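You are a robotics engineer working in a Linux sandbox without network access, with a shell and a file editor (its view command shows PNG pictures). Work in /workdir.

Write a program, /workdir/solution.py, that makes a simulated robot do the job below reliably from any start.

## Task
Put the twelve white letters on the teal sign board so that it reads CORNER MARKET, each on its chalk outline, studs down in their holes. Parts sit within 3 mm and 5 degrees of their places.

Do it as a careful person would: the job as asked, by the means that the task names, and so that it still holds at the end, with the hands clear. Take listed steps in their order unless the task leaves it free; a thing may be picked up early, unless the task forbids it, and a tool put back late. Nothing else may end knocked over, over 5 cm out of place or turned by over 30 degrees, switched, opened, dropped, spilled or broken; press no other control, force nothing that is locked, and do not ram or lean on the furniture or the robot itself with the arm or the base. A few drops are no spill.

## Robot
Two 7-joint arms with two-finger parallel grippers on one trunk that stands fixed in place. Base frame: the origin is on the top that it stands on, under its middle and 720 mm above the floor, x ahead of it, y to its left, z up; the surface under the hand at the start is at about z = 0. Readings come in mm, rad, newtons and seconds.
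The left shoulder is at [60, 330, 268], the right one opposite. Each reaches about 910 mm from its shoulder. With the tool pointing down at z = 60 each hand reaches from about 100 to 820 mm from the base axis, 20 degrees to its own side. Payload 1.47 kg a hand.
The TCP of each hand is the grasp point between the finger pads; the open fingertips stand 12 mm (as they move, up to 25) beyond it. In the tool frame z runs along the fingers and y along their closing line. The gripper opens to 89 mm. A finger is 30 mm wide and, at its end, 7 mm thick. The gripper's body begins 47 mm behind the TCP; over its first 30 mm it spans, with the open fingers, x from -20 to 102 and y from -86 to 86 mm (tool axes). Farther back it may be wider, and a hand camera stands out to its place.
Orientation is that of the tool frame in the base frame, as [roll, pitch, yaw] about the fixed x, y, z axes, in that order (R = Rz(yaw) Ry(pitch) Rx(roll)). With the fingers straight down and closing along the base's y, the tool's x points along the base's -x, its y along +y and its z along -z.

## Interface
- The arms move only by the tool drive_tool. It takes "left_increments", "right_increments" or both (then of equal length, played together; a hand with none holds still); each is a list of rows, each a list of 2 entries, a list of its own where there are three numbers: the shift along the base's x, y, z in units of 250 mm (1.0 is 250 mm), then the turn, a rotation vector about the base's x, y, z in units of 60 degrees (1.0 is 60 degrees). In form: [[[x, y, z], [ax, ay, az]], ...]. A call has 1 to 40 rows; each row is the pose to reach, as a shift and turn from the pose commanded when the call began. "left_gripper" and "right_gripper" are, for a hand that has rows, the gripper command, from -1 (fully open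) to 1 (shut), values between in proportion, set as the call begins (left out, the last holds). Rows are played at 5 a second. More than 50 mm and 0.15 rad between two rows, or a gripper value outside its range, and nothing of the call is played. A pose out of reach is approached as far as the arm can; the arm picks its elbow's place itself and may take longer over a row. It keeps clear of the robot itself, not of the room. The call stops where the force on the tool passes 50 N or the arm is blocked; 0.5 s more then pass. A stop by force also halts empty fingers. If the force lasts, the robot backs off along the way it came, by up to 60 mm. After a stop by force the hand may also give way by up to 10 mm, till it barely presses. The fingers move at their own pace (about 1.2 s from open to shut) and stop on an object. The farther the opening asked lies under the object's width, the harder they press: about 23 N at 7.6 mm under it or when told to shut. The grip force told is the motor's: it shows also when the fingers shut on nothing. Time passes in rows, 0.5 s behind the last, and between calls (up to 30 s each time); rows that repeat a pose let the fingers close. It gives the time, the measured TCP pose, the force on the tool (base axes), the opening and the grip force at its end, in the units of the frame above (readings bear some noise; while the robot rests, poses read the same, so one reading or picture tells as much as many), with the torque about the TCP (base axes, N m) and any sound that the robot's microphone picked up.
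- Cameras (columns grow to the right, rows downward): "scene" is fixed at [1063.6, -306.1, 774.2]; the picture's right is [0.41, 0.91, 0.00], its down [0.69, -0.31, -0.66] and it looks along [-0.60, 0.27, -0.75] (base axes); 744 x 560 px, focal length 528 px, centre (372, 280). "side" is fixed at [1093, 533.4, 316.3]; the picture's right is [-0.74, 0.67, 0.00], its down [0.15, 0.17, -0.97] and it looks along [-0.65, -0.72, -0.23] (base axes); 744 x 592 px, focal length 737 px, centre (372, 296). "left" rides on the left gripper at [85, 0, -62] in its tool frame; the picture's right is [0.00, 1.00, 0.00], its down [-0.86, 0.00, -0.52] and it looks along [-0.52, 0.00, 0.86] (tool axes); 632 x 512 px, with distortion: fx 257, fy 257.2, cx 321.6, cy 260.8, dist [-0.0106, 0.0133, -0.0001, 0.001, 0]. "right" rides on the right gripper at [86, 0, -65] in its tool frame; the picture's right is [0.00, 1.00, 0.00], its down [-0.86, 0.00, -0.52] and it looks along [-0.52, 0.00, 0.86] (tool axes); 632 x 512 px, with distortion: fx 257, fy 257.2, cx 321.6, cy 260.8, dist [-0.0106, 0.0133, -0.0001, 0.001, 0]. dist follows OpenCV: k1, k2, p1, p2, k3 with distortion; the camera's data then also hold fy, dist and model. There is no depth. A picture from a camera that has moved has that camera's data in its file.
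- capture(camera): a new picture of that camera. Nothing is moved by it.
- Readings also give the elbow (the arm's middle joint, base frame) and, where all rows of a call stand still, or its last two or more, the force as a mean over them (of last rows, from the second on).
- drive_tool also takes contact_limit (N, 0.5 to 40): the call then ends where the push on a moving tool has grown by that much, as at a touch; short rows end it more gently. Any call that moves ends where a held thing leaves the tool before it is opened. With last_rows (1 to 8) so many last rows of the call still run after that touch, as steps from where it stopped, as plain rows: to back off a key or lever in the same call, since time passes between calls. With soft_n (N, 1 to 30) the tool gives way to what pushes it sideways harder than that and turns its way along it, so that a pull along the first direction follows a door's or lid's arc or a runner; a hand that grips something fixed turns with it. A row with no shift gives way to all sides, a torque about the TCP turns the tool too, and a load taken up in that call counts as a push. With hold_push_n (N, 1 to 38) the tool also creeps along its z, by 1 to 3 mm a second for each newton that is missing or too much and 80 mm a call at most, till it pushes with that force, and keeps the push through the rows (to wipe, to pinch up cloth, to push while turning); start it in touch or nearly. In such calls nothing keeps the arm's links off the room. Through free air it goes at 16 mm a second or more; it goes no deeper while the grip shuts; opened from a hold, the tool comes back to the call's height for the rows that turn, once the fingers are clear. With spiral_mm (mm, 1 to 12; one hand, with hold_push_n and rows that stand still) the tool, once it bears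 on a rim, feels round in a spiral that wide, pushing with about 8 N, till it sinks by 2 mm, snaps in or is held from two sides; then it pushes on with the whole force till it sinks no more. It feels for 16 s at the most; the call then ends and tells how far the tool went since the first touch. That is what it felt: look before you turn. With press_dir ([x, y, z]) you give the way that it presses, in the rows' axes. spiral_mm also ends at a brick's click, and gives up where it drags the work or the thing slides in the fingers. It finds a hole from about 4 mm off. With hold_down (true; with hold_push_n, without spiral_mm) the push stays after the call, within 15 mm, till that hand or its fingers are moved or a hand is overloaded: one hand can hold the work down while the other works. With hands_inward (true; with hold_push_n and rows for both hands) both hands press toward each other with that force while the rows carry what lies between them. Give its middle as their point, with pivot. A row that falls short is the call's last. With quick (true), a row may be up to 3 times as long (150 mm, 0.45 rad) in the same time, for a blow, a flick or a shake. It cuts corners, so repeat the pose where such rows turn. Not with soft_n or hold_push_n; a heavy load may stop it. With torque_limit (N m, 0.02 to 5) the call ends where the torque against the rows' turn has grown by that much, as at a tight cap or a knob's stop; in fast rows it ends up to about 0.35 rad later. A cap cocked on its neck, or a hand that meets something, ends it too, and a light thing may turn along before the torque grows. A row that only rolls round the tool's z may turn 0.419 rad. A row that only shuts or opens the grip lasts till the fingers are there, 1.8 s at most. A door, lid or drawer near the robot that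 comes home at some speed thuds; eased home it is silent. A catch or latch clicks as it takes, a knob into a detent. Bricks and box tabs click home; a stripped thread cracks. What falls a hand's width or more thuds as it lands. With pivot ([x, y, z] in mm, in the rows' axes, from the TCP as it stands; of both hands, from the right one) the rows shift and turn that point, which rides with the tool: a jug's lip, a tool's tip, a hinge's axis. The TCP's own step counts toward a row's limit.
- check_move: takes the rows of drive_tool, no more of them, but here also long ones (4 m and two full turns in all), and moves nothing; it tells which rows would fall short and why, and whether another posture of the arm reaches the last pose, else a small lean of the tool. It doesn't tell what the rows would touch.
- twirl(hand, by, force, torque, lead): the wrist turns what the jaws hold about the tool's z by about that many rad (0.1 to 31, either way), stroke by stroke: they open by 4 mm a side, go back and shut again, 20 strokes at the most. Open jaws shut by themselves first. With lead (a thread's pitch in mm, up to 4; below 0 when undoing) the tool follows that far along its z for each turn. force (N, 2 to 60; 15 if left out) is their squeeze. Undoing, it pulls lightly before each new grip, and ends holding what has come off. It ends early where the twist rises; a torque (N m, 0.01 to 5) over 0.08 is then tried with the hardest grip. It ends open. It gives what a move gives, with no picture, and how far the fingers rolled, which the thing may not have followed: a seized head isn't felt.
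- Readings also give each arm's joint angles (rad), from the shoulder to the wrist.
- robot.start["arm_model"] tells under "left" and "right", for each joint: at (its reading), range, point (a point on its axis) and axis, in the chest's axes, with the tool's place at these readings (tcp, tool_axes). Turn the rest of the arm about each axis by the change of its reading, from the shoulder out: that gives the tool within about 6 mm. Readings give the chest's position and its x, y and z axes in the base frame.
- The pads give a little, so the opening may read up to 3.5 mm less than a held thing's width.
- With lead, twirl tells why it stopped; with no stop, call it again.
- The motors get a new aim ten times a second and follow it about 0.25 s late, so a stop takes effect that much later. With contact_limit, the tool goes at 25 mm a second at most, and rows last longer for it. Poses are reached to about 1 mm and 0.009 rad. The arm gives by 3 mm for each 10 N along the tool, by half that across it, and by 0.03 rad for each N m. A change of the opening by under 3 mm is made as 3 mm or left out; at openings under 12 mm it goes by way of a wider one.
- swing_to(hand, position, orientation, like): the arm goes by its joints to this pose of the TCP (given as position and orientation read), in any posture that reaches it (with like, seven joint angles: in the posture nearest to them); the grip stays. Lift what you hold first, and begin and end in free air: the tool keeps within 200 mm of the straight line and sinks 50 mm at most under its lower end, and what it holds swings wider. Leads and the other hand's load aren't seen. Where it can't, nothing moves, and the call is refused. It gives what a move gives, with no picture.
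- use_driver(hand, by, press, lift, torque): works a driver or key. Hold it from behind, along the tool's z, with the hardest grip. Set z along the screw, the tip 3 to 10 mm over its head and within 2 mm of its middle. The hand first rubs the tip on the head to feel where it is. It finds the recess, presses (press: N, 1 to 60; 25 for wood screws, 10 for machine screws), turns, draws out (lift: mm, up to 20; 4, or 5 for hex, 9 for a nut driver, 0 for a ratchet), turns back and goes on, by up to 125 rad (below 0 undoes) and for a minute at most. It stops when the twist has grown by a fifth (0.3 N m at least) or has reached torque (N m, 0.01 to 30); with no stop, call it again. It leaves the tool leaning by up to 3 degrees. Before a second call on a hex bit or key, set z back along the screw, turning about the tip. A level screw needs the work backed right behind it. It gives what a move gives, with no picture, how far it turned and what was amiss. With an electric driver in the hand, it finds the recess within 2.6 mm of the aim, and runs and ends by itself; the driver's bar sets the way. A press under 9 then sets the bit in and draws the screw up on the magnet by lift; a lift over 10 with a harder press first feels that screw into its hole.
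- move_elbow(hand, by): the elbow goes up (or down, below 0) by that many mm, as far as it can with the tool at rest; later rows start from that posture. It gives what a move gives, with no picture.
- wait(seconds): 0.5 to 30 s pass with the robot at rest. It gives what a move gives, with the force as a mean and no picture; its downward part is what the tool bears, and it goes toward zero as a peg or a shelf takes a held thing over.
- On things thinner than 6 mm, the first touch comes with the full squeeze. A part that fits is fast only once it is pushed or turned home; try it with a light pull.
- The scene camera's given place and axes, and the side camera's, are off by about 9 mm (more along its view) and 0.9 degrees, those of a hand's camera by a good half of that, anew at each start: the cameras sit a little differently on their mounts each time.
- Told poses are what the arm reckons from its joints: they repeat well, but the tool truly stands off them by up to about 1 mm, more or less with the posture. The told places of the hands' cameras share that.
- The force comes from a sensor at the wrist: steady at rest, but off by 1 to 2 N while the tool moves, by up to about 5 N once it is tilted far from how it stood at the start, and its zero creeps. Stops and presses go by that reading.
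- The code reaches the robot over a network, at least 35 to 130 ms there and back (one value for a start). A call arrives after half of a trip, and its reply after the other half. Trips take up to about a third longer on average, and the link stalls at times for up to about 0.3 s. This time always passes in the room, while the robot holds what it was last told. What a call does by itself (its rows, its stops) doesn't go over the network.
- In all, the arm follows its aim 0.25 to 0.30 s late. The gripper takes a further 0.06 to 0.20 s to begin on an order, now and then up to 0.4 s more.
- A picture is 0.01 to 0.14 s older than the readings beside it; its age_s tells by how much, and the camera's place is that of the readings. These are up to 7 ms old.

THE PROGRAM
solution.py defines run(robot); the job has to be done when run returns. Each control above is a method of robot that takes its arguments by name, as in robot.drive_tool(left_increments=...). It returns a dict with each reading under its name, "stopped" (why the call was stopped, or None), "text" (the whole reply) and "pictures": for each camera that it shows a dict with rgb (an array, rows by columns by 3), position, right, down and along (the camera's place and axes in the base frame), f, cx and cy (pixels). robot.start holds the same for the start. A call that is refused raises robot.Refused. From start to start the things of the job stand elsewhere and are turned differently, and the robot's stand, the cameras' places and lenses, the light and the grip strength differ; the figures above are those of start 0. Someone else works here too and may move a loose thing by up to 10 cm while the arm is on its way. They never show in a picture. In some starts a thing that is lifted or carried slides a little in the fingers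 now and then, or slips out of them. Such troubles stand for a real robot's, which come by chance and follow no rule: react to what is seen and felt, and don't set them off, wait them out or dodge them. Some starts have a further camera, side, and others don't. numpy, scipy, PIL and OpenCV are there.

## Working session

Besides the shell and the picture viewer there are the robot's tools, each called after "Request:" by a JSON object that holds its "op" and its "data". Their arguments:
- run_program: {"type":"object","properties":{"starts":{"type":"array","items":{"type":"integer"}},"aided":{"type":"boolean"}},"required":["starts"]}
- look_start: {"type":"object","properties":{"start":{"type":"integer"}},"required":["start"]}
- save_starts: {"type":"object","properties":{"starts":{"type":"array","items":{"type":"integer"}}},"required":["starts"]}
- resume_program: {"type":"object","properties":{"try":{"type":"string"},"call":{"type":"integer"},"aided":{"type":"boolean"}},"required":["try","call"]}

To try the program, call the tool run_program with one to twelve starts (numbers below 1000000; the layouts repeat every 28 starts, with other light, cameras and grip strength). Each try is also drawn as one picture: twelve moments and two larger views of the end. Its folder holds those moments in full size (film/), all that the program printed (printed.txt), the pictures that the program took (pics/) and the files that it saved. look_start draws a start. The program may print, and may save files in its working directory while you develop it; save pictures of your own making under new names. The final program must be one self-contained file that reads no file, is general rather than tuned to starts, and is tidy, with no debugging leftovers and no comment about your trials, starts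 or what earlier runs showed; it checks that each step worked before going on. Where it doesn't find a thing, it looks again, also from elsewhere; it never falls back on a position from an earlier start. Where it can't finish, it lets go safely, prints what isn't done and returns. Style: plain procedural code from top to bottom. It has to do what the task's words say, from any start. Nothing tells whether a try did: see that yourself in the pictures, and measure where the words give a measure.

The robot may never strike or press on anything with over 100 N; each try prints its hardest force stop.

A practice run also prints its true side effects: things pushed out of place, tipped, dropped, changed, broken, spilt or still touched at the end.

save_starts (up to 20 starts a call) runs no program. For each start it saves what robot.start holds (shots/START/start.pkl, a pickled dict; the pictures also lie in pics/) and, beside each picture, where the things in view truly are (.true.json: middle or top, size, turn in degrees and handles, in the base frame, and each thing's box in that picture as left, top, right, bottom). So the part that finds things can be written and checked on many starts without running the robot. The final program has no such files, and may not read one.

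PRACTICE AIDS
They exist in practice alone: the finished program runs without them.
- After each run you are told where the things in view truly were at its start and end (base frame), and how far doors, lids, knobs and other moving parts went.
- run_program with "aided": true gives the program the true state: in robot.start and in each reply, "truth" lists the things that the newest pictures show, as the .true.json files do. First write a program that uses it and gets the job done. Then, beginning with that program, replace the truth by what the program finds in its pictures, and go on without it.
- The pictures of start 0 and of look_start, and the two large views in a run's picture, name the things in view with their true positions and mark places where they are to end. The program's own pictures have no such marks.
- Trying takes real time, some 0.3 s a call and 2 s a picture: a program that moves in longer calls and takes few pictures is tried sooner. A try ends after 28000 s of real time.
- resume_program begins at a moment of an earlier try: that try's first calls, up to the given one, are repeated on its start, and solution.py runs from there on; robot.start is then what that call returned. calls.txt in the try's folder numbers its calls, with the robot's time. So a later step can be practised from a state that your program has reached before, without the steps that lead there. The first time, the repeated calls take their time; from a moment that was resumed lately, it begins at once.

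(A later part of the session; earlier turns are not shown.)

```bash
cd /workdir && cat src/p1_model.py src/p2_shapes.py src/p3_arm.py
```

```text
"""Set twelve studded letters into the holes of a sign board, so that it reads CORNER MARKET.

The hand cameras are calibrated on the board's holes. Each letter is found by fitting its 3D shape
to several pictures, picked up, turned over or regripped where needed, measured again in the
fingers and lowered into its holes. Lengths are in mm, angles in rad; a pose is a 4x4 matrix.
"""
from functools import lru_cache
from types import SimpleNamespace

import cv2
import numpy as np
from scipy.optimize import least_squares
from scipy.spatial import ConvexHull
from scipy.spatial.transform import Rotation

# ---------------------------------------------------------------- the parts

# A letter's frame: x to its right, y to its top, z out of its face, origin in the middle of its back.
THICK, STUD_LENGTH = 18.0, 10.0
STUD_PROFILE = [(-1, 2.5), (-2.5, 2.5), (-4, 2.5), (-5.5, 2.3), (-7, 2.0), (-8.5, 1.6), (-10, 1.1)]  # height, radius
OUTLINES = {
    "A": ["-25.8,-28 -7.8,28 7.8,28 25.8,-28 11.4,-28 8.7,-19 -8.7,-19 -11.4,-28", "0,11.3 -5.3,-7.1 5.3,-7.1"],
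    "C": ["23.7,-7.6 22.4,-12.2 20.3,-16.5 17.1,-20.9 12.9,-24.5 8,-26.8 2.6,-27.8 -2.8,-27.7 -8.1,-26.5 "
          "-12.9,-23.9 -17,-20.2 -20,-15.7 -22.1,-10.7 -23.3,-5.4 -23.7,0 -23.3,5.4 -22.1,10.7 -20,15.7 -17,20.2 "
          "-12.9,23.9 -8.1,26.5 -2.8,27.7 2.6,27.8 8,26.8 12.9,24.5 17.1,20.9 20.3,16.5 22.4,12.2 23.7,7.6 9.1,7.6 "
          "7.7,10.1 5.7,12.2 2.5,13.7 -1,13.9 -4.4,12.8 -7.1,10.4 -8.9,7.2 -9.8,3.7 -10.1,0 -9.8,-3.7 -8.9,-7.2 "
          "-7.1,-10.4 -4.4,-12.8 -1,-13.9 2.5,-13.7 5.7,-12.2 7.7,-10.1 9.1,-7.6"],
    "E": ["-15.8,-28 -15.8,28 15.8,28 15.8,15.6 -2,15.6 -2,6.3 13.7,6.3 13.7,-5.5 -2,-5.5 -2,-15.6 15.8,-15.6 "
          "15.8,-28"],
    "K": ["-22.8,-28 -22.8,28 -9.2,28 -9.2,3.7 6.2,28 21.9,28 3.8,0.8 22.8,-28 6.4,-28 -9.2,-3.3 -9.2,-28"],
    "M": ["-26.1,-28 -26.1,28 -11.1,28 0,-8.7 11.1,28 26.1,28 26.1,-28 13.8,-28 13.8,4.1 5.1,-28 -5.1,-28 "
          "-13.8,4.1 -13.8,-28"],
    "N": ["-22.8,-28 -22.8,28 -9.2,28 9.2,-3.5 9.2,28 22.8,28 22.8,-28 9.2,-28 -9.2,3.5 -9.2,-28"],
    "O": ["0,27.9 5,27.3 9.6,25.4 13.6,22.4 16.9,18.7 19.4,14.4 21,9.7 22,4.9 22.3,0 22,-4.9 21,-9.7 19.4,-14.4 "
          "16.9,-18.7 13.6,-22.4 9.6,-25.4 5,-27.3 0,-27.9 -5,-27.3 -9.6,-25.4 -13.6,-22.4 -16.9,-18.7 -19.4,-14.4 "
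          "-21,-9.7 -22,-4.9 -22.3,0 -22,4.9 -21,9.7 -19.4,14.4 -16.9,18.7 -13.6,22.4 -9.6,25.4 -5,27.3",
          "0,-13.9 3.7,-13.1 6.7,-10.9 8.7,-7.7 9.7,-4 10,0 9.7,4 8.7,7.7 6.7,10.9 3.7,13.1 0,13.9 -3.7,13.1 "
          "-6.7,10.9 -8.7,7.7 -9.7,4 -10,0 -9.7,-4 -8.7,-7.7 -6.7,-10.9 -3.7,-13.1"],
    "R": ["-20.1,-28 -20.1,28 1.3,28 7.3,27.2 11.3,25.6 14.7,23.1 17.2,19.8 18.9,16 19.7,11.8 19.6,7.6 18.7,3.5 "
          "16.8,-0.2 14,-3.4 8.8,-5.9 20.1,-28 4.9,-28 -5.1,-7.1 -6.5,-7.1 -6.5,-28",
          "-6.5,15 -6.5,3.2 0.2,3.2 2.7,3.6 4,4.3 5.5,6.3 6,9 5.5,11.8 4,13.8 2.7,14.5 0.2,15"],
    "T": ["-6.8,-28 -6.8,15.6 -19.8,15.6 -19.8,28 19.8,28 19.8,15.6 6.8,15.6 6.8,-28"],
}
STUDS = {"A": [(-18.9, -23), (4.1, 23)], "C": [(-5.8, -22), (9.2, 21)], "E": [(-11.1, 23), (10.9, -23)],
         "K": [(-18, 23), (13, -23)], "M": [(-20.8, -23), (21.2, 23)], "N": [(-18, -23), (18, 23)],
         "O": [(0, -23), (0, 23)], "R": [(-15, 23), (12, -23)], "T": [(-15.2, 23), (1.8, -23)]}
REVERSIBLE = "NO"  # the same after half a turn, studs included

# The board's frame lies in the middle of its face, with x along the text.
BOARD_HEIGHT = 26.0
PLACES = [("C", -121.2, 41), ("O", -67, 41), ("R", -17, 41), ("N", 34, 41), ("E", 81.1, 41), ("R", 125, 41),
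          ("M", -125.2, -41), ("A", -65.1, -41), ("R", -11, -41), ("K", 40, -41), ("E", 87.1, -41), ("T", 131.2, -41)]
HOLES = np.array([(x + u, y + v, 0) for name, x, y in PLACES for u, v in STUDS[name]])

HANDS, OTHER_HAND = ("left", "right"), {"left": "right", "right": "left"}
CAMERA_PLACE = np.array([85.0, 0.0, -63.0])  # in the tool frame
UP = np.array([0.0, 0.0, 1.0])


# ---------------------------------------------------------------- geometry

def turn(vector):
    """Rotation matrices from rotation vectors."""
    vector = np.asarray(vector, float)
    return Rotation.from_rotvec(vector.reshape(-1, 3)).as_matrix().reshape(vector.shape[:-1] + (3, 3))


def rotvec(matrix):
    """Rotation vectors from rotation matrices."""
    return Rotation.from_matrix(matrix.reshape(-1, 3, 3)).as_rotvec().reshape(matrix.shape[:-2] + (3,))


def frame(rotation=np.eye(3), origin=(0, 0, 0)):
    """Poses from rotation matrices and origins."""
    rotation, origin = np.asarray(rotation, float), np.asarray(origin, float)
    pose = np.zeros(np.broadcast_shapes(rotation.shape[:-2], origin.shape[:-1]) + (4, 4))
    pose[..., :3, :3], pose[..., :3, 3], pose[..., 3, 3] = rotation, origin, 1
    return pose


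def shift(vector):
    return frame(origin=vector)


def nudge(six):
    """The pose for a small shift and rotation vector."""
    return frame(turn(six[..., 3:6]), six[..., :3])


def inverse(pose):
    back = np.swapaxes(pose[..., :3, :3], -1, -2)
    return frame(back, -(back @ pose[..., :3, 3:])[..., 0])


def apply(pose, points):
    """Points given in a pose's frame, in the frame round it."""
    return points @ np.swapaxes(pose[..., :3, :3], -1, -2) + pose[..., None, :3, 3]


def norm(vectors):
    return np.linalg.norm(vectors, axis=-1)


def unit(vectors):
    return vectors / np.maximum(norm(vectors), 1e-9)[..., None]


def apart(a, b):
    """Distance and angle between two poses."""
    return norm(a[..., :3, 3] - b[..., :3, 3]), norm(rotvec(a[..., :3, :3] @ np.swapaxes(b[..., :3, :3], -1, -2)))


def grid(*axes):
    """All combinations of the given values, one in each row."""
    return np.stack(np.meshgrid(*axes, indexing="ij"), -1).reshape(-1, len(axes)).astype(float)


def circle(count):
    """Points spread evenly round the unit circle."""
    angles = np.arange(count) * 2 * np.pi / count
    return np.c_[np.cos(angles), np.sin(angles)]


def onto(a, b):
    """The shortest rotations that take the directions a to b."""
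    axis = np.cross(a, b + 1e-7)
    return turn(unit(axis) * np.arctan2(norm(axis), np.sum(a * b, -1))[..., None])


# ---------------------------------------------------------------- shapes of letters, hand and jig

def along_ring(ring, spacing, inset=0.0):
    """Evenly spread points on a polygon's sides, with the sides' directions."""
    points, directions = [], []
    for a, b in zip(ring, np.roll(ring, -1, 0)):
        length = norm(b - a)
        spare = inset if length > 7 else 0
        count = max(1, round((length - 2 * spare) / spacing))
        steps = spare + (np.arange(count) + 0.5) / count * (length - 2 * spare)
        points.append(a + np.outer(steps, unit(b - a)))
        directions.append(np.tile(unit(b - a), (count, 1)))
    return np.concatenate(points), np.concatenate(directions)


def at_height(points, z):
    return np.c_[points, np.full(len(points), float(z))]


def outward(directions):
    """The normals of the walls that run in these directions."""
    return np.c_[-directions[:, 1], directions[:, 0], np.zeros(len(directions))]


@lru_cache(None)
def shape(name):
    """A letter's outline in the forms that seeing and gripping need."""
    rings = [np.array([pair.split(",") for pair in text.split()], float) for text in OUTLINES[name]]
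    filled = np.zeros((321, 321), np.uint8)
    cv2.fillPoly(filled, [np.round((ring + 40) * 64).astype(np.int32) for ring in rings], 1, shift=4)
    depth = (cv2.distanceTransform(filled, cv2.DIST_L2, 5) - cv2.distanceTransform(1 - filled, cv2.DIST_L2, 5)) / 4
    flat = grid(np.arange(-28, 28.1), np.arange(-28, 28.1))
    flat = flat[sample(depth, (flat + 40) * 4) > 0]
    studs = np.array(STUDS[name], float)
    pins = np.concatenate([at_height(stud + radius * circle(8), z) for z, radius in STUD_PROFILE for stud in studs])
    border, direction = (np.concatenate(part) for part in zip(*(along_ring(ring, 1.0) for ring in rings)))
    levels = np.linspace(0, THICK, 13)
    walls, wall_normals = np.concatenate([at_height(border, z) for z in levels]), np.tile(outward(direction), (13, 1))
    body = np.r_[walls, at_height(flat, 0), at_height(flat, THICK)]
    normals = np.r_[wall_normals, np.repeat([-UP, UP], len(flat), 0)]
    sparse = np.isin(walls[:, 2], levels[::2])
    tips = np.r_[at_height(rings[0], 0), at_height(rings[0], THICK), pins]
    return SimpleNamespace(rings=rings, depth=depth, flat=flat, pins=pins, body=body, normals=normals,
                           walls=walls[sparse], wall_normals=wall_normals[sparse], skin=np.r_[body, pins],
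                           hull=tips[ConvexHull(tips).vertices], middle=np.r_[flat.mean(0), THICK / 2])


def middle(name, pose):
    """The middle of a letter's body at a pose."""
    return apply(pose, shape(name).middle[None])[0]


@lru_cache(None)
def rests(name):
    """The poses, at the origin of a level top, in which a letter lies still; the lowest come first."""
    form, poses = shape(name), []
    rocking = turn(0.25 * at_height(circle(90), 0))
    for plane in sorted(ConvexHull(form.hull - form.middle).equations, key=lambda plane: -plane[3]):
        pose = frame(onto(-plane[:3], UP)) @ shift(-form.middle)
        heights = -(rocking[:, 2] @ apply(pose, form.hull).T).min(1)
        if heights.min() > 0.2 - plane[3] and all(other[2, :3] @ pose[2, :3] < 0.98 for other in poses):
            poses.append(shift(-plane[3] * UP) @ pose)
    return np.array(poses)


def fingertip(opening):
    """How far the fingertips stand beyond the TCP; the fingers ride on 55 mm links."""
    return np.sqrt(55.0 ** 2 - (opening / 2 - 9.0) ** 2) - 30.0


def hand_boxes(opening):
    """The hand as boxes in the tool frame, each a low and a high corner; the fingers' boxes come first."""
    y, z = opening / 2, fingertip(opening)
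    finger = [[(-15.5, y, z - 10), (15.5, y + 7.5, z)], [(-15.5, y, z - 38), (15.5, y + 12, z - 10)],
              [(-15.5, y, z - 50), (15.5, y + 19, z - 38)], [(-14, y - 2, z - 75), (14, y + 36, z - 50)],
              [(-9, y + 10, -85), (9, y + 48, z - 62)]]
    other = [[(a[0], -b[1], a[2]), (b[0], -a[1], b[2])] for a, b in finger]
    body = [[(-27, -54, -80), (33, 54, -46)], [(-38, -54, -150), (38, 54, -80)], [(-58, -22, -124), (-30, 22, -84)],
            [(76, -15, -104), (114, 15, -58)], [(38, -7, -130), (85, 7, -88)], [(-40, -54, -190), (40, 40, -150)]]
    return np.array([box for pair in zip(finger, other) for box in pair] + body, float)


def box_skin(box, spacing):
    """Points on the surface of a box."""
    points = grid(*[np.linspace(a, b, int(np.ceil((b - a) / spacing)) + 1) for a, b in box.T])
    return points[(np.isclose(points, box[0]) | np.isclose(points, box[1])).any(1)]


@lru_cache(None)
def hand_skin(opening):
    """Points on the finger blades, set closely, and on the rest of the hand."""
    boxes = hand_boxes(opening)
    return (np.concatenate([box_skin(box, 4.0) for box in boxes[:4]]),
            np.concatenate([box_skin(box, 13.0) for box in boxes[4:]]))


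# The jig's base plates, racks and stops and the board itself, as boxes in the board's frame.
JIG = np.array([[(-340, -103, -26), (340, 103, -12)], [(-303, 103, -26), (53, 283, -12)],
                [(-295, 109, -12), (45, 279, 0)], [(-322, -95, -12), (-222, 95, 0)], [(222, -95, -12), (322, 95, 0)],
                [(-137, -101, -12), (137, 101, -3)], [(-207, -52, -12), (207, 52, -3)],
                [(-195, -87, -12), (195, 87, 0)]], float)

# The robot's fixed parts (both arm columns, the mast and its foot), each a line and a radius.
COLUMNS = {"left": ((60, 330, 0), (60, 330, 300), 58), "right": ((60, -330, 0), (60, -330, 300), 58)}
FIXED_PARTS = (*COLUMNS.values(), ((0, 0, 100), (-160, 0, 830), 18), ((-85, 0, 95), (55, 0, 95), 36),
               ((0, 0, 0), (0, 0, 50), 46))

# The height map covers this part of the table with 1 mm cells.
MAP_ORIGIN, MAP_SIZE = np.array([-150.0, -480.0]), (1250, 960)


def stamp(heights, points):
    """Raise a height map to the given points."""
    cells = np.round(points[:, :2] - MAP_ORIGIN).astype(int).clip(0, np.array(MAP_SIZE) - 1)
    np.maximum.at(heights, tuple(cells.T), points[:, 2])


def height_at(heights, points):
    cells = np.round(points[..., :2] - MAP_ORIGIN).astype(np.int32).clip(0, np.array(MAP_SIZE) - 1)
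    return heights[cells[..., 0], cells[..., 1]]


def jig_heights(board):
    """A height map of the bare table with the jig and the board on it."""
    heights = np.full(MAP_SIZE, board[2, 3] - BOARD_HEIGHT, np.float32)
    for low, high in JIG:
        stamp(heights, apply(board, grid(*[np.arange(a, b + 0.1, 0.5) for a, b in zip(low[:2], high[:2])], [high[2]])))
    return heights


def disc(radius):
    return cv2.getStructuringElement(cv2.MORPH_ELLIPSE, (2 * radius + 1, 2 * radius + 1))


def heights_of(cell, without=None):
    """A height map of all that lies on the table."""
    heights = cell.clutter.copy()
    for letter in cell.letters:
        if letter is not without and letter is not cell.held:
            stamp(heights, apply(letter.pose, shape(letter.name).skin))
    return heights


def obstacles(cell, without=None, slack=0):
    """The height map, lowered by some slack and widened by a tight, a fair and a wide margin."""
    heights = heights_of(cell, without) - slack
    return SimpleNamespace(tight=cv2.dilate(heights, disc(2)), fair=cv2.dilate(heights, disc(4)),
                           wide=cv2.dilate(heights, disc(9)))


def off_robot(points, parts=FIXED_PARTS):
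    """The distance of points from the robot's fixed parts."""
    gaps = []
    for a, b, radius in parts:
        line = np.subtract(b, a)
        part = np.clip((points - a) @ line / (line @ line), 0, 1)
        gaps.append(norm(points - a - part[..., None] * line) - radius)
    return np.min(gaps, 0)


# ---------------------------------------------------------------- the arms

SWIVELS = (0.0, -0.8, 0.8, -1.6, 1.6)  # settings of the third joint, which swings the elbow aside


def make_arm(start, hand):
    """An arm's joint axes in the base frame, and balls that cover its forearm and wrist."""
    model = start["arm_model"][hand]
    chest = frame(np.array(start["chest axes"]).T, start["chest position"])
    axis, point = unit(np.array(model["axis"]) @ chest[:3, :3].T), apply(chest, np.array(model["point"]))
    twist = np.zeros((7, 4, 4))
    twist[:, :3, :3], twist[:, :3, 3] = np.cross(np.eye(3)[None], axis[:, None]), np.cross(point, axis)
    tool = chest @ frame(np.array(model["tool_axes"]).T, model["tcp"])
    forearm = axis[4] * np.sign(axis[4] @ (point[3] - point[4]))
    balls = [(3, point[4] + forearm * s) for s in range(0, 321, 40)]
    balls += [(5, point[6] - tool[:3, 2] * s) for s in (20, 65, 110)]
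    return SimpleNamespace(at=np.array(model["at"]), range=np.array(model["range"]), axis=axis, point=point,
                           twist=twist, tool=tool, balls=balls, other_column=COLUMNS[OTHER_HAND[hand]])


def links(arm, joints):
    """How far each link has moved from where the arm's model shows it."""
    angle = (joints - arm.at)[..., None, None]
    moved = np.eye(4) + np.sin(angle) * arm.twist + (1 - np.cos(angle)) * (arm.twist @ arm.twist)
    for i in range(1, 7):
        moved[..., i, :, :] = moved[..., i - 1, :, :] @ moved[..., i, :, :]
    return moved


def tool_at(arm, joints):
    return links(arm, joints)[..., 6, :, :] @ arm.tool


def solve(arm, poses, joints, swivel=None):
    """Joint angles for tool poses, from a guess, and whether they get there with room to spare."""
    joints = np.array(joints, float)
    for step in range(12 if swivel is None else 30):
        moved = links(arm, joints)
        tool = moved[..., 6, :, :] @ arm.tool
        error = np.concatenate([(poses[..., :3, 3] - tool[..., :3, 3]) / 300,
                                rotvec(poses[..., :3, :3] @ np.swapaxes(tool[..., :3, :3], -1, -2))], -1)
        axis = (moved[..., :3, :3] @ arm.axis[..., None])[..., 0]
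        point = apply(moved, arm.point[:, None])[..., 0, :]
        effect = np.concatenate([np.cross(axis, tool[..., None, :3, 3] - point) / 300, axis], -1)
        change = np.zeros_like(joints)
        if swivel is not None and step < 22:
            change[..., 2] = 0.5 * (swivel - joints[..., 2])
        rest = error - (change[..., None, :] @ effect)[..., 0, :]
        damped = np.swapaxes(effect, -1, -2) @ effect + 1e-3 * np.eye(6)
        change += (effect @ np.linalg.solve(damped, rest[..., None]))[..., 0]
        joints += change / np.maximum(1, 2 * np.abs(change).max(-1, keepdims=True))
        if swivel is not None:
            joints[..., 6] = (joints[..., 6] + np.pi) % (2 * np.pi) - np.pi
        joints[..., 3] = joints[..., 3].clip(0.45, 3.3)
    spare = np.minimum(joints - arm.range[:, 0], arm.range[:, 1] - joints).min(-1)
    return joints, (norm(error) < 0.003) & (spare > 0.06) & (joints[..., 3] > 0.58)


def arm_clear(arm, joints, room, margin=10.0):
    """Whether the forearm and wrist keep off the table's things, the robot's fixed parts and the other shoulder."""
    moved = links(arm, joints)
    balls = np.concatenate([apply(moved[..., link, :, :], ball[None]) for link, ball in arm.balls], -2)
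    gaps = np.minimum(off_robot(balls) - 45, balls[..., 2] - height_at(room.wide, balls) - 65)
    return (np.minimum(gaps, off_robot(balls, [arm.other_column]) - 118) > margin).all(-1)


def postures(cell, hand, poses, room, swivels=(0.0,)):
    """For each tool pose, the usable posture nearest to the present one, and its cost (inf where there is none)."""
    arm, now = cell.arms[hand], joint_angles(cell, hand)
    wrist = poses[:, :3, 3] - 247 * poses[:, :3, 2] - arm.point[0]
    best, best_cost = np.zeros((len(poses), 7)), np.full(len(poses), np.inf)
    usable = norm(wrist) < 730
    for pose in cell.shunned[hand]:
        distance, angle = apart(poses, pose)
        usable &= (distance > 75) | (angle > 0.4)
    near = np.nonzero(usable)[0]
    for swivel in swivels if len(near) else ():
        guess = np.tile([0, 0.2, swivel, 1.7, 0, 0.8, 0], (len(near), 1))
        guess[:, 0] = np.arctan2(wrist[near, 1], wrist[near, 0]) * arm.axis[0, 2]
        tool = tool_at(arm, guess)
        rest = onto(poses[near, :3, 2], tool[:, :3, 2]) @ poses[near, :3, :3] @ np.swapaxes(tool[:, :3, :3], -1, -2)
        guess[:, 6] = np.sum(rotvec(rest) * tool[:, :3, 2], -1) * (arm.axis[6] @ arm.tool[:3, 2])
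        joints, reached = solve(arm, poses[near], guess, swivel)
        cost = np.abs(joints - now).max(-1) + 0.3 * np.abs(joints[:, [2, 4]]).sum(-1)
        cost[~(reached & arm_clear(arm, joints, room))] = np.inf
        better = cost < best_cost[near]
        best[near[better]], best_cost[near[better]] = joints[better], cost[better]
    return best, best_cost


def hand_gaps(cell, hand, poses, room):
    """How far the hand and its load stay over the things on the table, and off the robot's fixed parts."""
    blades, rest = hand_skin(round(opening_of(cell, hand)))
    load = [apply(cell.in_hand, shape(cell.held.name).skin[::23])] if cell.held else []
    points = apply(poses, np.concatenate([blades[::9], rest[::2]] + load))
    return np.stack([points[..., 2] - height_at(room.wide, points), off_robot(points)], -1).min(-2)


def way_is_clear(cell, hand, poses, joints, room):
    """Whether an arm keeps well off everything along a way; near its ends, as far as they allow."""
    gaps, gone = hand_gaps(cell, hand, poses, room), np.cumsum(np.r_[0, apart(poses[1:], poses[:-1])[0]])[:, None]
    least = np.minimum(np.minimum(gaps[0] + 0.1 * gone, gaps[-1] + 0.1 * (gone[-1] - gone)) - 3, (22, 45))
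    return (gaps > least).all() and arm_clear(cell.arms[hand], joints, room, 0).all()


# ---------------------------------------------------------------- moving

def command(cell, control, **arguments):
    """Run one of the robot's controls and keep its readings; a refused call moves nothing."""
    try:
        cell.readings.update(getattr(cell.robot, control)(**arguments))
    except cell.robot.Refused:
        cell.readings["stopped"] = None


def tool_pose(cell, hand):
    return frame(Rotation.from_euler("xyz", cell.readings[hand + "_orientation"]).as_matrix(),
                 cell.readings[hand + "_position"])


def joint_angles(cell, hand):
    return np.array(cell.readings[hand + "_joint angles"])


def opening_of(cell, hand):
    return cell.readings[hand + "_gripper_width"]


def arrived(cell, hand, pose):
    """Whether the last move ended at the pose; further moves count from where it did end."""
    distance, angle = apart(tool_pose(cell, hand), pose)
    there = not cell.readings["stopped"] and distance < 4 and angle < 0.05
    cell.aim[hand] = pose if there else tool_pose(cell, hand)
    return there


def follow(cell, hand, poses, opening=None, **options):
    """Move a tool through poses, one for each row; returns whether it arrived."""
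    shifts = poses[:, :3, 3] - cell.aim[hand][:3, 3]
    turns = rotvec(poses[:, :3, :3] @ cell.aim[hand][:3, :3].T)
    options[hand + "_increments"] = np.stack([shifts / 250, np.degrees(turns) / 60], 1).tolist()
    if opening is not None:
        options[hand + "_gripper"] = float(np.clip(1 - opening / 44.4, -1, 1))
    command(cell, "drive_tool", **options)
    return arrived(cell, hand, poses[-1])


def drive(cell, hand, pose, step=35.0, **options):
    """Move a tool in a straight line, by so many mm a row; returns whether it arrived."""
    start = cell.aim[hand]
    way, spin = pose[:3, 3] - start[:3, 3], rotvec(pose[:3, :3] @ start[:3, :3].T)
    count = int(np.clip(np.ceil(max(norm(way) / step, norm(spin) / 0.12)), 1, 40))
    parts = np.arange(1, count + 1)[:, None] / count
    return follow(cell, hand, frame(turn(parts * spin) @ start[:3, :3], start[:3, 3] + parts * way), **options)


def set_opening(cell, hand, opening):
    if abs(opening_of(cell, hand) - opening) > 1.5:
        drive(cell, hand, cell.aim[hand], opening=opening)


def still_holds(cell, hand):
    """Whether the fingers are shut on something; a grip that has gone slack is shut anew first."""
    for _ in range(3):
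        if cell.readings[hand + "_finger_force"] < 5 and opening_of(cell, hand) > 8:
            drive(cell, hand, cell.aim[hand], opening=0)
    return opening_of(cell, hand) > 8


def swing(cell, hand, pose, joints):
    """Move an arm by its joints; returns whether it arrived."""
    command(cell, "swing_to", hand=hand, position=pose[:3, 3].tolist(), like=joints.tolist(),
            orientation=Rotation.from_matrix(pose[:3, :3]).as_euler("xyz").tolist())
    return arrived(cell, hand, pose)


def bow(poses):
    """How far poses lie off the straight way between the first and the last."""
    return poses[:, :3, 3] - np.linspace(poses[0, :3, 3], poses[-1, :3, 3], len(poses))


def swing_over(cell, hand, pose, joints, room):
    """Swing a hand to a pose, by way of a higher posture where the direct way is too low or too wide."""
    arm, now = cell.arms[hand], joint_angles(cell, hand)
    for lift, blend in np.r_[[(0, 1), (0, 0.5)], grid((0.3, 0.6, 1.0), (0.5, 0.2, 0.8))]:
        via = now + blend * (joints - now)
        via += lift * (np.array([0.6 * via[0], -0.3, 0, 1.9, 0, 1.3, via[6]]) - via)
        legs = np.array([np.linspace(now, via, 25), np.linspace(via, joints, 25)])
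        poses = tool_at(arm, legs)
        if max(norm(bow(leg)).max() for leg in poses) < 170:
            if way_is_clear(cell, hand, np.concatenate(poses), np.concatenate(legs), room):
                return (blend == 1 or swing(cell, hand, tool_at(arm, via), via)) and swing(cell, hand, pose, joints)
    return False


def glide(cell, hand, pose, joints, room):
    """Take a hand to a pose at a calm pace, as low and as straight as it can go."""
    arm, guess = cell.arms[hand], np.linspace(joint_angles(cell, hand), joints, 200)
    way, parts = tool_at(arm, guess), np.linspace(0, 1, len(guess))[:, None]
    line, curve = np.linspace(cell.aim[hand][:3, 3], pose[:3, 3], len(guess)), bow(way) * (1, 1, 0)
    for height, bend in grid((0, 20, 45, 80, 130), (0, 1)):
        way[:, :3, 3] = line + bend * curve + height * np.minimum(1, 8 * np.minimum(parts, 1 - parts)) * UP
        way[[0, -1]] = cell.aim[hand], pose
        distance, angle = apart(way[1:], way[:-1])
        rows = np.r_[np.unique(np.cumsum(np.maximum(distance / 22, angle / 0.1)) // 1, return_index=True)[1], -1]
        angles, reached = solve(arm, way[rows], guess[rows])
        if reached[1:].all() and way_is_clear(cell, hand, way[rows], angles, room):
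            return all(follow(cell, hand, way[some]) for some in np.array_split(rows[1:], len(rows) // 25 + 1))
    return False


def travel(cell, hand, pose, joints, room):
    """Bring a hand to a pose in free air, with the other hand out of the way; a pose that fails is shunned."""
    park(cell, OTHER_HAND[hand], room)
    cell.parked.discard(hand)
    cell.readings["stopped"] = None
    for move in (glide, swing_over) if cell.held else (swing_over, glide):
        if not cell.readings["stopped"] and move(cell, hand, pose, joints, room):
            return True
    if not cell.held or still_holds(cell, hand):
        cell.shunned[hand].append(pose)
    return False


def park(cell, hand, room):
    """Swing an empty hand out to its own side, high over the table."""
    if hand not in cell.parked:
        joints = np.array([-0.6, -0.6, 0, 2.2, 0, 1.25, np.clip(joint_angles(cell, hand)[6], -2.8, 2.8)])
        pose = tool_at(cell.arms[hand], joints)
        if swing_over(cell, hand, pose, joints, room) or swing(cell, hand, pose, joints):
            cell.parked.add(hand)
```

```bash
cd /workdir && cat src/p4_camera.py src/p7_plan.py
```

```text
# ---------------------------------------------------------------- pictures and the board

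def make_view(picture, hand, tool, opening):
    """A picture freed of lens distortion, with its camera's told pose."""
    lens = np.array([[picture["f"], 0, picture["cx"]], [0, picture.get("fy", picture["f"]), picture["cy"]], [0, 0, 1]])
    height, width = picture["rgb"].shape[:2]
    maps = cv2.initUndistortRectifyMap(lens, np.array(picture.get("dist", np.zeros(5)), float), None, lens,
                                       (width, height), cv2.CV_32FC1)
    rgb = cv2.remap(picture["rgb"].astype(np.float32), *maps, cv2.INTER_CUBIC, borderMode=cv2.BORDER_REPLICATE)
    axes = Rotation.from_matrix(np.array([picture["right"], picture["down"], picture["along"]]).T).as_matrix()
    told = frame(axes, picture["position"])
    inside = (maps[0] > 2) & (maps[0] < width - 3) & (maps[1] > 2) & (maps[1] < height - 3)
    return SimpleNamespace(rgb=rgb.clip(0, 255), inside=inside, focal=lens[[0, 1], [0, 1]], centre=lens[:2, 2],
                           told=told, pose=told, hand=hand, tool=tool, opening=opening)


def project(view, points, pose=None):
    """The pixel positions of points in a view."""
    pose = view.pose if pose is None else pose
    seen = (points - pose[:3, 3]) @ pose[:3, :3]
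    return seen[..., :2] / np.maximum(seen[..., 2:], 1.0) * view.focal + view.centre


def rays(view, pixels):
    flat = (pixels - view.centre) / view.focal
    return np.concatenate([flat, np.ones(flat.shape[:-1] + (1,))], -1) @ view.pose[:3, :3].T


def on_level(view, pixels, height):
    """Where the pixels' rays meet a level plane."""
    ray, eye = rays(view, pixels), view.pose[:3, 3]
    return eye + ray * ((height - eye[2]) / np.minimum(ray[..., 2:], -1e-3))


def sample(image, pixels):
    """Bilinear samples of a picture at pixel positions of any shape; zero outside it."""
    flat = pixels.reshape(-1, 2).astype(np.float32).clip(-9, 9999)
    padded = np.zeros((len(flat) // 256 + 1, 256, 2), np.float32)
    padded.reshape(-1, 2)[:len(flat)] = flat
    values = cv2.remap(image, padded, None, cv2.INTER_LINEAR)
    return values.reshape((-1,) + image.shape[2:])[:len(flat)].reshape(pixels.shape[:-1] + image.shape[2:])


def blur(image, sigma):
    return cv2.GaussianBlur(image.astype(np.float32), (0, 0), sigma)


def teal(view):
    """The pixels that have the board's colour."""
    soft = blur(view.rgb, 1.5) + 4
    return (soft[..., 1] > 1.15 * soft[..., 0]) & (soft[..., 2] > 1.05 * soft[..., 0]) & (soft[..., 1] > 35)


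def dark_spots(view):
    """The pixel centres of hole-like spots on teal ground."""
    green = blur(view.rgb[..., 1], 0.6)
    ground = cv2.medianBlur(view.rgb[..., 1].astype(np.uint8), 25).astype(np.float32)
    around = blur(teal(view), 7)
    count, _, stats, centres = cv2.connectedComponentsWithStats((green < 0.68 * ground).astype(np.uint8))
    spots = []
    for (_, _, width, height, area), centre in zip(stats[1:], centres[1:]):
        if 5 <= area <= 260 and area > 0.55 * width * height and sample(around, centre) > 0.3:
            for _ in range(3):
                near = centre + grid(*[np.arange(-10, 10.1, 0.5)] * 2)
                near = near[norm((near - centre) / (np.array([width, height]) / 2 + 1.5)) < 1]
                shade = sample(green, near) / (sample(ground, centre) + 1)
                weight = np.clip(0.8 - shade, 0, 0.25) + 1e-6
                centre = weight @ near / weight.sum()
            spots.append(centre)
    return np.array(spots).reshape(-1, 2)


def match_holes(view):
    """Pairs of pixel positions and board holes in a picture, or None where the pattern isn't seen."""
    pixels = view.spots[:40]
    if len(pixels) < 10:
        return None
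    seen = on_level(view, pixels, BOARD_HEIGHT) @ [1, 1j, 0]
    holes = HOLES @ [1, 1j, 0]
    first, second = np.nonzero(np.abs(holes[:, None] - holes) > 70)
    best, best_count = None, 9
    for a, b in np.argwhere(np.triu(np.abs(np.abs(seen[:, None] - seen) - 170) < 90))[::5]:
        factor = (holes[second] - holes[first]) / (seen[b] - seen[a])
        likely = np.abs(np.abs(factor) - 1) < 0.12
        moved = holes[first[likely], None] + factor[likely, None] * (seen - seen[a])
        gaps = np.abs(moved[..., None] - holes)
        counts = (gaps.min(2) < 2.5).sum(1)
        if len(counts) and counts.max() > best_count:
            best, best_count = gaps[counts.argmax()], counts.max()
    if best is None or best_count < 0.7 * min(len(pixels), len(HOLES)):
        return None
    found = best.min(1) < 3.5
    return pixels[found], HOLES[best.argmin(1)[found]]


def rough_board(view, pixels, holes):
    """The board's pose from one picture's holes, as far as the camera's pose is right."""
    seen, model = on_level(view, pixels, BOARD_HEIGHT), holes
    spin = np.angle(np.sum(((seen - seen.mean(0)) @ [1, 1j, 0]) * ((model - model.mean(0)) @ [1, -1j, 0])))
    return frame(turn(spin * UP), seen.mean(0) - turn(spin * UP) @ model.mean(0))


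def adjust(sightings):
    """The board's pose and the error of a camera's mount, from (view, pixels, holes) of several pictures."""
    board = rough_board(*sightings[0])
    leeway = np.r_[[15] * 3, [0.03] * 3, 50, 50, 0.5, 0.001, 0.001, 0.5,
                   np.tile([0.4] * 3 + [0.0012] * 3, len(sightings))]

    def misfit(x):
        poses = nudge((x * leeway).reshape(-1, 6))
        errors = [project(view, apply(board @ poses[1], holes), view.told @ poses[0] @ own) - pixels
                  for (view, pixels, holes), own in zip(sightings, poses[2:])]
        return np.r_[np.concatenate(errors).ravel() / 0.2, x]

    fit = least_squares(misfit, least_squares(misfit, 0 * leeway).x, loss="soft_l1")
    poses = nudge((fit.x * leeway).reshape(-1, 6))
    return board @ poses[1], poses[0], 0.2 * np.median(np.abs(fit.fun[:-len(leeway)]))


def capture(cell, hand):
    """A view from a hand's camera, corrected by what is known of that camera so far."""
    picture = cell.robot.capture(camera=hand)["pictures"][hand]
    view = make_view(picture, hand, tool_pose(cell, hand), opening_of(cell, hand))
    view.pose, view.spots = view.told @ cell.mount[hand], dark_spots(view)
    return prepare(view, cell.neutral[hand]) if hand in cell.neutral else view


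def viewpoints(target, direction, distance, rolls):
    """Tool poses whose camera sees a point, clear of the fingers, when looking from the given direction."""
    sight = unit(np.array([-0.19, 0, 0.98]))
    rotation = onto(-UP, -unit(direction)) @ turn(np.outer(rolls, UP)) @ np.diag([-1.0, 1, -1]) @ onto(sight, UP)
    return frame(rotation, target - rotation @ (sight * distance + CAMERA_PLACE))


def look(cell, hand, target, directions, distance, room, rolls=np.arange(8) * np.pi / 4):
    """A picture of a point from the first of the directions that the hand can reach, or None."""
    for direction in directions:
        poses = viewpoints(target, direction, distance, rolls)
        joints, cost = postures(cell, hand, poses, room)
        cost[(hand_gaps(cell, hand, poses, room) < (30, 45)).any(1)] = np.inf
        for i in np.argsort(cost)[:3]:
            if np.isfinite(cost[i]) and travel(cell, hand, poses[i], joints[i], room):
                return capture(cell, hand)
    return None


def slanted(tilt, bearing):
    """The direction that leans from the vertical toward a bearing."""
    return np.array([np.sin(tilt) * np.cos(bearing), np.sin(tilt) * np.sin(bearing), np.cos(tilt)])



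# ---------------------------------------------------------------- choosing grips and where to set a letter down

PLAY = 4.0  # the gap between an open finger and the letter
REGRIP = 3.0  # the cost of setting a letter down and taking it anew
BACK_OFF, LIFT = 50.0, 60.0


def contacts(name, axes, pads, side):
    """For each place of a pad: how far out it meets the letter, and the corners of the patch that it touches."""
    form, closing = shape(name), axes[:, 1]
    walls = form.walls[form.wall_normals @ closing * side > 0.2]
    points = at_height(form.flat[::5], THICK * (side > 0)) if closing[2] else walls
    points = (np.r_[points, form.pins[::3]] - (0, 0, THICK / 2)).astype(np.float32)
    across = (points @ (np.eye(3)[:, :2] if closing[2] else np.c_[UP, np.cross(UP, closing)])).T.astype(np.float32)
    x, out, z = (points @ axes * (1, side, 1)).T.astype(np.float32)
    beside, behind = np.abs(x - pads[:, :1]), pads[:, 1:] - z
    outmost = np.where((beside < 16.5) & (behind > -1.5), out, -99).max(1)
    touched = (beside < 13.5) & (behind > 1.5) & (behind < 32) & (out > outmost[:, None] - 0.4)
    touched[:, -len(form.pins[::3]):] = False
    low, high = (sign * np.where(touched, sign * across[:, None], -99).max(2).T for sign in (-1, 1))
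    return outmost, low, high


@lru_cache(None)
def grips(name):
    """The ways to hold a letter: the tool's poses in its frame, the widths, and costs that grow for a worse hold."""
    form = shape(name)
    sides = np.roll(form.rings[0], -1, 0) - form.rings[0]
    closings = np.r_[at_height(circle(24)[:12], 0), outward(unit(sides[norm(sides) > 20])), [UP]]
    closings = closings[[i for i in range(len(closings)) if not (np.abs(closings[:i] @ closings[i]) > 0.9995).any()]]
    pads = grid(np.arange(-18, 19, 4.5), np.arange(-10.5, 22, 3.5)).astype(np.float32)
    found = []
    for closing in closings:
        for approach in turn(np.outer(np.arange(24) * np.pi / 12, closing)) @ ((1, 0, 0) if closing[2] else UP):
            axes = np.c_[np.cross(closing, approach), closing, approach]
            (right, low, high), (left, other_low, other_high) = (contacts(name, axes, pads, side) for side in (1, -1))
            width, overlap = right + left, np.minimum(high, other_high) - np.maximum(low, other_low)
            spread = np.minimum(norm(high - low), norm(other_high - other_low))
            depth = pads[:, 1] - ((form.hull - (0, 0, THICK / 2)) @ approach).min()
            good = ((spread > 5) & (depth < 52) & (overlap[:, 0] > 3) & (overlap[:, 1] > -0.15 * width)
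                    & (width > 10) & (width < 88 - 2 * PLAY))
            cost = (np.clip(8 - overlap[:, 1], 0, 20) / 10 + np.clip(12 - overlap[:, 0], 0, 9) / 12
                    + np.clip(22 - spread, 0, 20) / 30 + np.clip(28 - width, 0, 15) / 20
                    + np.abs(pads[:, 0]) / 60)[good]
            origins = np.c_[pads[good, 0], (right - left)[good] / 2, pads[good, 1] - fingertip(width[good])] @ axes.T
            for rolled in (axes, axes * [-1, -1, 1]):
                kind = np.full(len(cost), len(found))
                found.append((frame(rolled, origins + (0, 0, THICK / 2)), width[good], cost, kind))
    return SimpleNamespace(**dict(zip(("poses", "widths", "costs", "kinds"), map(np.concatenate, zip(*found)))))


def lean_of(poses):
    """How far the fingers lean from pointing straight down."""
    return np.arccos(np.clip(-poses[..., 2, 2], -1, 1))


def crowding(poses, widths, room):
    """The cost of having the hand at these poses, open and shut on such widths: inf where it would touch anything."""
    costs = np.where(lean_of(poses) < 1.2, lean_of(poses) ** 2, np.inf)
    for width in np.unique(np.round(widths / 2) * 2):
        blades, rest = hand_skin(width + 2 * PLAY)
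        blades = np.r_[blades, hand_skin(width)[0]]
        checks = [(blades[::11], room.tight, 1.8, 0), (rest, room.wide, 6, 14),
                  (blades, room.tight, 1.8, 0), (blades, room.fair, -np.inf, 3)]
        for points, heights, least, ample in checks:
            some = np.nonzero(np.isfinite(costs) & (np.round(widths / 2) * 2 == width))[0]
            points = apply(poses[some].astype(np.float32), points.astype(np.float32))
            gaps = (points[..., 2] - height_at(heights, points)).min(1)
            costs[some] += np.where(gaps < least, np.inf, np.clip(ample - gaps, 0, 8) / 12)
    return costs


@lru_cache(None)
def level_top(height):
    """Obstacles that are nothing but a level top."""
    heights = np.full(MAP_SIZE, height, np.float32)
    return SimpleNamespace(tight=heights, fair=heights, wide=heights)


def resting_costs(name, options, spare):
    """The cost of each grip for each of a letter's rests on a bare top, with some height to spare."""
    return np.array([crowding(rest @ options.poses, options.widths, level_top(spare)) for rest in rests(name)])


@lru_cache(None)
def routes(name):
    """For each rest of a letter: the cost of all that it takes to get it onto the board, and the grip to begin with."""
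    options, resting = grips(name), resting_costs(name, grips(name), 0.6)
    upright = (np.abs(options.poses[:, 1, 1]) > 0.999) & (lean_of(options.poses) < 0.3)
    onward = np.where(upright, crowding(options.poses, options.widths, level_top(0)), np.inf)
    for _ in range(3):
        totals = REGRIP + resting + options.costs + onward
        ahead = totals.min(1) + rests(name)[:, 2] @ np.r_[shape(name).middle, 1] / 15
        onward = np.minimum(onward, (resting + ahead[:, None]).min(0))
    return SimpleNamespace(upright=upright, resting=resting, ahead=ahead, first=totals.argmin(1))


def place_poses(cell, hand, name):
    """The empty places on the board for a letter, each with the poses that fill it."""
    taken = [letter.place for letter in cell.letters]
    return [(i, cell.boards[hand] @ frame(turn(spin * UP), (x, y, 0))) for i, (wanted, x, y) in enumerate(PLACES)
            if wanted == name and i not in taken for spin in (0, np.pi)[:1 + (name in REVERSIBLE)]]


def fits_in(name, pose, room):
    """Whether nothing lies where a letter's body is to go."""
    points = apply(pose, at_height(shape(name).flat, 0))
    return (height_at(room.tight, points) < points[:, 2] + 4).all()


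def has_room(cell, letter):
    """Whether an empty place on the board can take a letter now, fingers included."""
    room, options, upright = obstacles(cell, without=letter), grips(letter.name), routes(letter.name).upright
    return any(np.isfinite(crowding(pose @ options.poses[upright], options.widths[upright], room)).any()
               for _, pose in place_poses(cell, "left", letter.name) if fits_in(letter.name, pose, room))


def reach(cell, hand, poses, room, swivels=(0.0,)):
    """Postures for tool poses from which the hand can also back off and rise, with their costs (inf for none)."""
    joints, costs = postures(cell, hand, poses, room, swivels)
    some = np.nonzero(np.isfinite(costs))[0]
    if len(some):
        further = np.stack([poses[some] @ shift(-BACK_OFF * UP), shift(LIFT * UP) @ poses[some]])
        others, reached = solve(cell.arms[hand], further, np.stack([joints[some]] * 2))
        near_robot = off_robot(apply(poses[some], hand_skin(66)[1][::3])).min(1) < 12
        costs[some[~(reached & arm_clear(cell.arms[hand], others, room)).all(0) | near_robot]] = np.inf
    return joints, 0.15 * costs


def free_spots(cell, hand, room, near):
    """Spots of bare table that are wide enough to turn a letter over in, and well within the hand's reach."""
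    width = distance_inside(height_at(room.tight, TABLE) < cell.board[2, 3] - 20)
    to_edge = np.minimum(cell.to_edge, 400 - np.abs(TABLE[..., 1]))
    own, other = (norm(TABLE - cell.arms[side].point[0, :2]) for side in (hand, OTHER_HAND[hand]))
    awkward = np.maximum(np.abs(own - 450) - 130, 0) + np.maximum(360 - other, 0) + 2.4 * np.maximum(150 - to_edge, 0)
    worth = np.minimum(width, 95) / 40 - awkward / 120 - norm(TABLE - near) / 600
    cramped = off_robot(np.dstack([TABLE, np.full(TABLE.shape[:2], 100.0)])) < 180
    worth[(width < 55) | (to_edge < 80) | (own > 760) | cramped] = -np.inf
    spots, costs = [], []
    while np.isfinite(worth.max()) and len(spots) < 16:
        spots.append(TABLE.reshape(-1, 2)[worth.argmax()])
        costs.append(2.4 - worth.max())
        worth[norm(TABLE - spots[-1]) < 60] = -np.inf
    return np.array(spots).reshape(-1, 2), np.array(costs)


def stopover(cell, hand, letter, rest, grip, width, room):
    """Where on the table a letter can be set down in a rest and taken up again, and the cost (inf for nowhere)."""
    options, first = grips(letter.name), routes(letter.name).first[rest]
    spots, costs = free_spots(cell, hand, room, letter.pose[:2, 3])
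    spins = turn(np.outer(np.arange(12) * np.pi / 6, UP))
    poses = frame(spins, at_height(spots, cell.boards[hand][2, 3] - BOARD_HEIGHT)[:, None]).reshape(-1, 4, 4)
    poses, costs = poses @ rests(letter.name)[rest], np.repeat(costs, len(spins))
    for hold, opening in ((grip, width), (options.poses[first], options.widths[first])):
        costs += crowding(shift(3 * UP) @ poses @ hold, np.full(len(poses), opening), room)
    poses, costs = poses[np.isfinite(costs)], costs[np.isfinite(costs)]
    costs += reach(cell, hand, poses @ grip, room)[1]
    retakes = poses @ options.poses[first]
    costs += np.minimum(reach(cell, hand, retakes, room)[1], reach(cell, OTHER_HAND[hand], retakes, room)[1] + 0.5)
    return (poses[costs.argmin()], costs.min()) if len(costs) else (None, np.inf)


def best_move(cell, hand, letter, options, costs, resting, room, swivels=None, to_board=True):
    """The cheapest of the grips with a pose to carry the letter to; with swivels, one that can also pick it up."""
    some = np.isfinite(costs)
    goals = [(place, pose) for place, pose in place_poses(cell, hand, letter.name)
             if to_board and fits_in(letter.name, pose, room)]
    onward = np.full((len(goals), len(costs)), np.inf)
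    for row, (_, pose) in zip(onward, goals):
        steep = some & (lean_of(options.poses) < 0.83)
        row[steep] = crowding(pose @ options.poses[steep], options.widths[steep], room)
        row += 2.5 * lean_of(options.poses)
    totals = costs + np.r_[onward, resting + routes(letter.name).ahead[:, None]]
    goal, grip = np.unravel_index(np.argsort(totals, None)[:np.isfinite(totals).sum()], totals.shape)
    keep = np.sort(np.unique(goal * 9999 + options.kinds[grip], return_index=True)[1])[:700]
    goal, grip, totals = goal[keep], grip[keep], totals[goal[keep], grip[keep]]
    if swivels:
        distinct_grips, index = np.unique(grip, return_inverse=True)
        totals += reach(cell, hand, letter.pose @ options.poses[distinct_grips], room, swivels)[1][index]
    direct = np.nonzero((goal < len(goals)) & np.isfinite(totals))[0]
    if len(direct):
        ends = np.array([goals[i][1] for i in goal[direct]]) @ options.poses[grip[direct]]
        totals[direct] += reach(cell, hand, ends, room)[1]
    for i in np.argsort(totals)[:min(8, np.isfinite(totals).sum())]:
        pose, width = options.poses[grip[i]], options.widths[grip[i]]
        if goal[i] < len(goals):
            place, target, extra = goals[goal[i]][0], inverse(cell.boards[hand]) @ goals[goal[i]][1], 0
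        else:
            place, (target, extra) = None, stopover(cell, hand, letter, goal[i] - len(goals), pose, width, room)
        if np.isfinite(extra):
            return SimpleNamespace(hand=hand, grip=pose, width=width, place=place, target=target, swivels=swivels,
                                   cost=totals[i] + 0.4 * extra)
    return None


def plan_pick(cell, letter):
    """The best way for one of the hands to take a letter, with where it is to go, or None."""
    room, options, resting = obstacles(cell, without=letter), grips(letter.name), routes(letter.name).resting
    gap = rest_gap(cell, letter.name, letter.pose[None], cell.firm)[0]
    grounded = shift(-gap * (abs(gap) < 2.5) * UP) @ letter.pose
    costs = options.costs + crowding(grounded @ options.poses, options.widths, room)
    for grip in cell.failed[letter.name]:
        costs += 0.6 * (apart(options.poses, grip)[1] < 0.4)
    for swivels in ((0.0,), SWIVELS):
        moves = [best_move(cell, hand, letter, options, costs, resting, room, swivels) for hand in HANDS]
        if any(moves):
            return min(filter(None, moves), key=lambda move: move.cost + 0.4 * (move.hand in cell.parked))
    return None
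```

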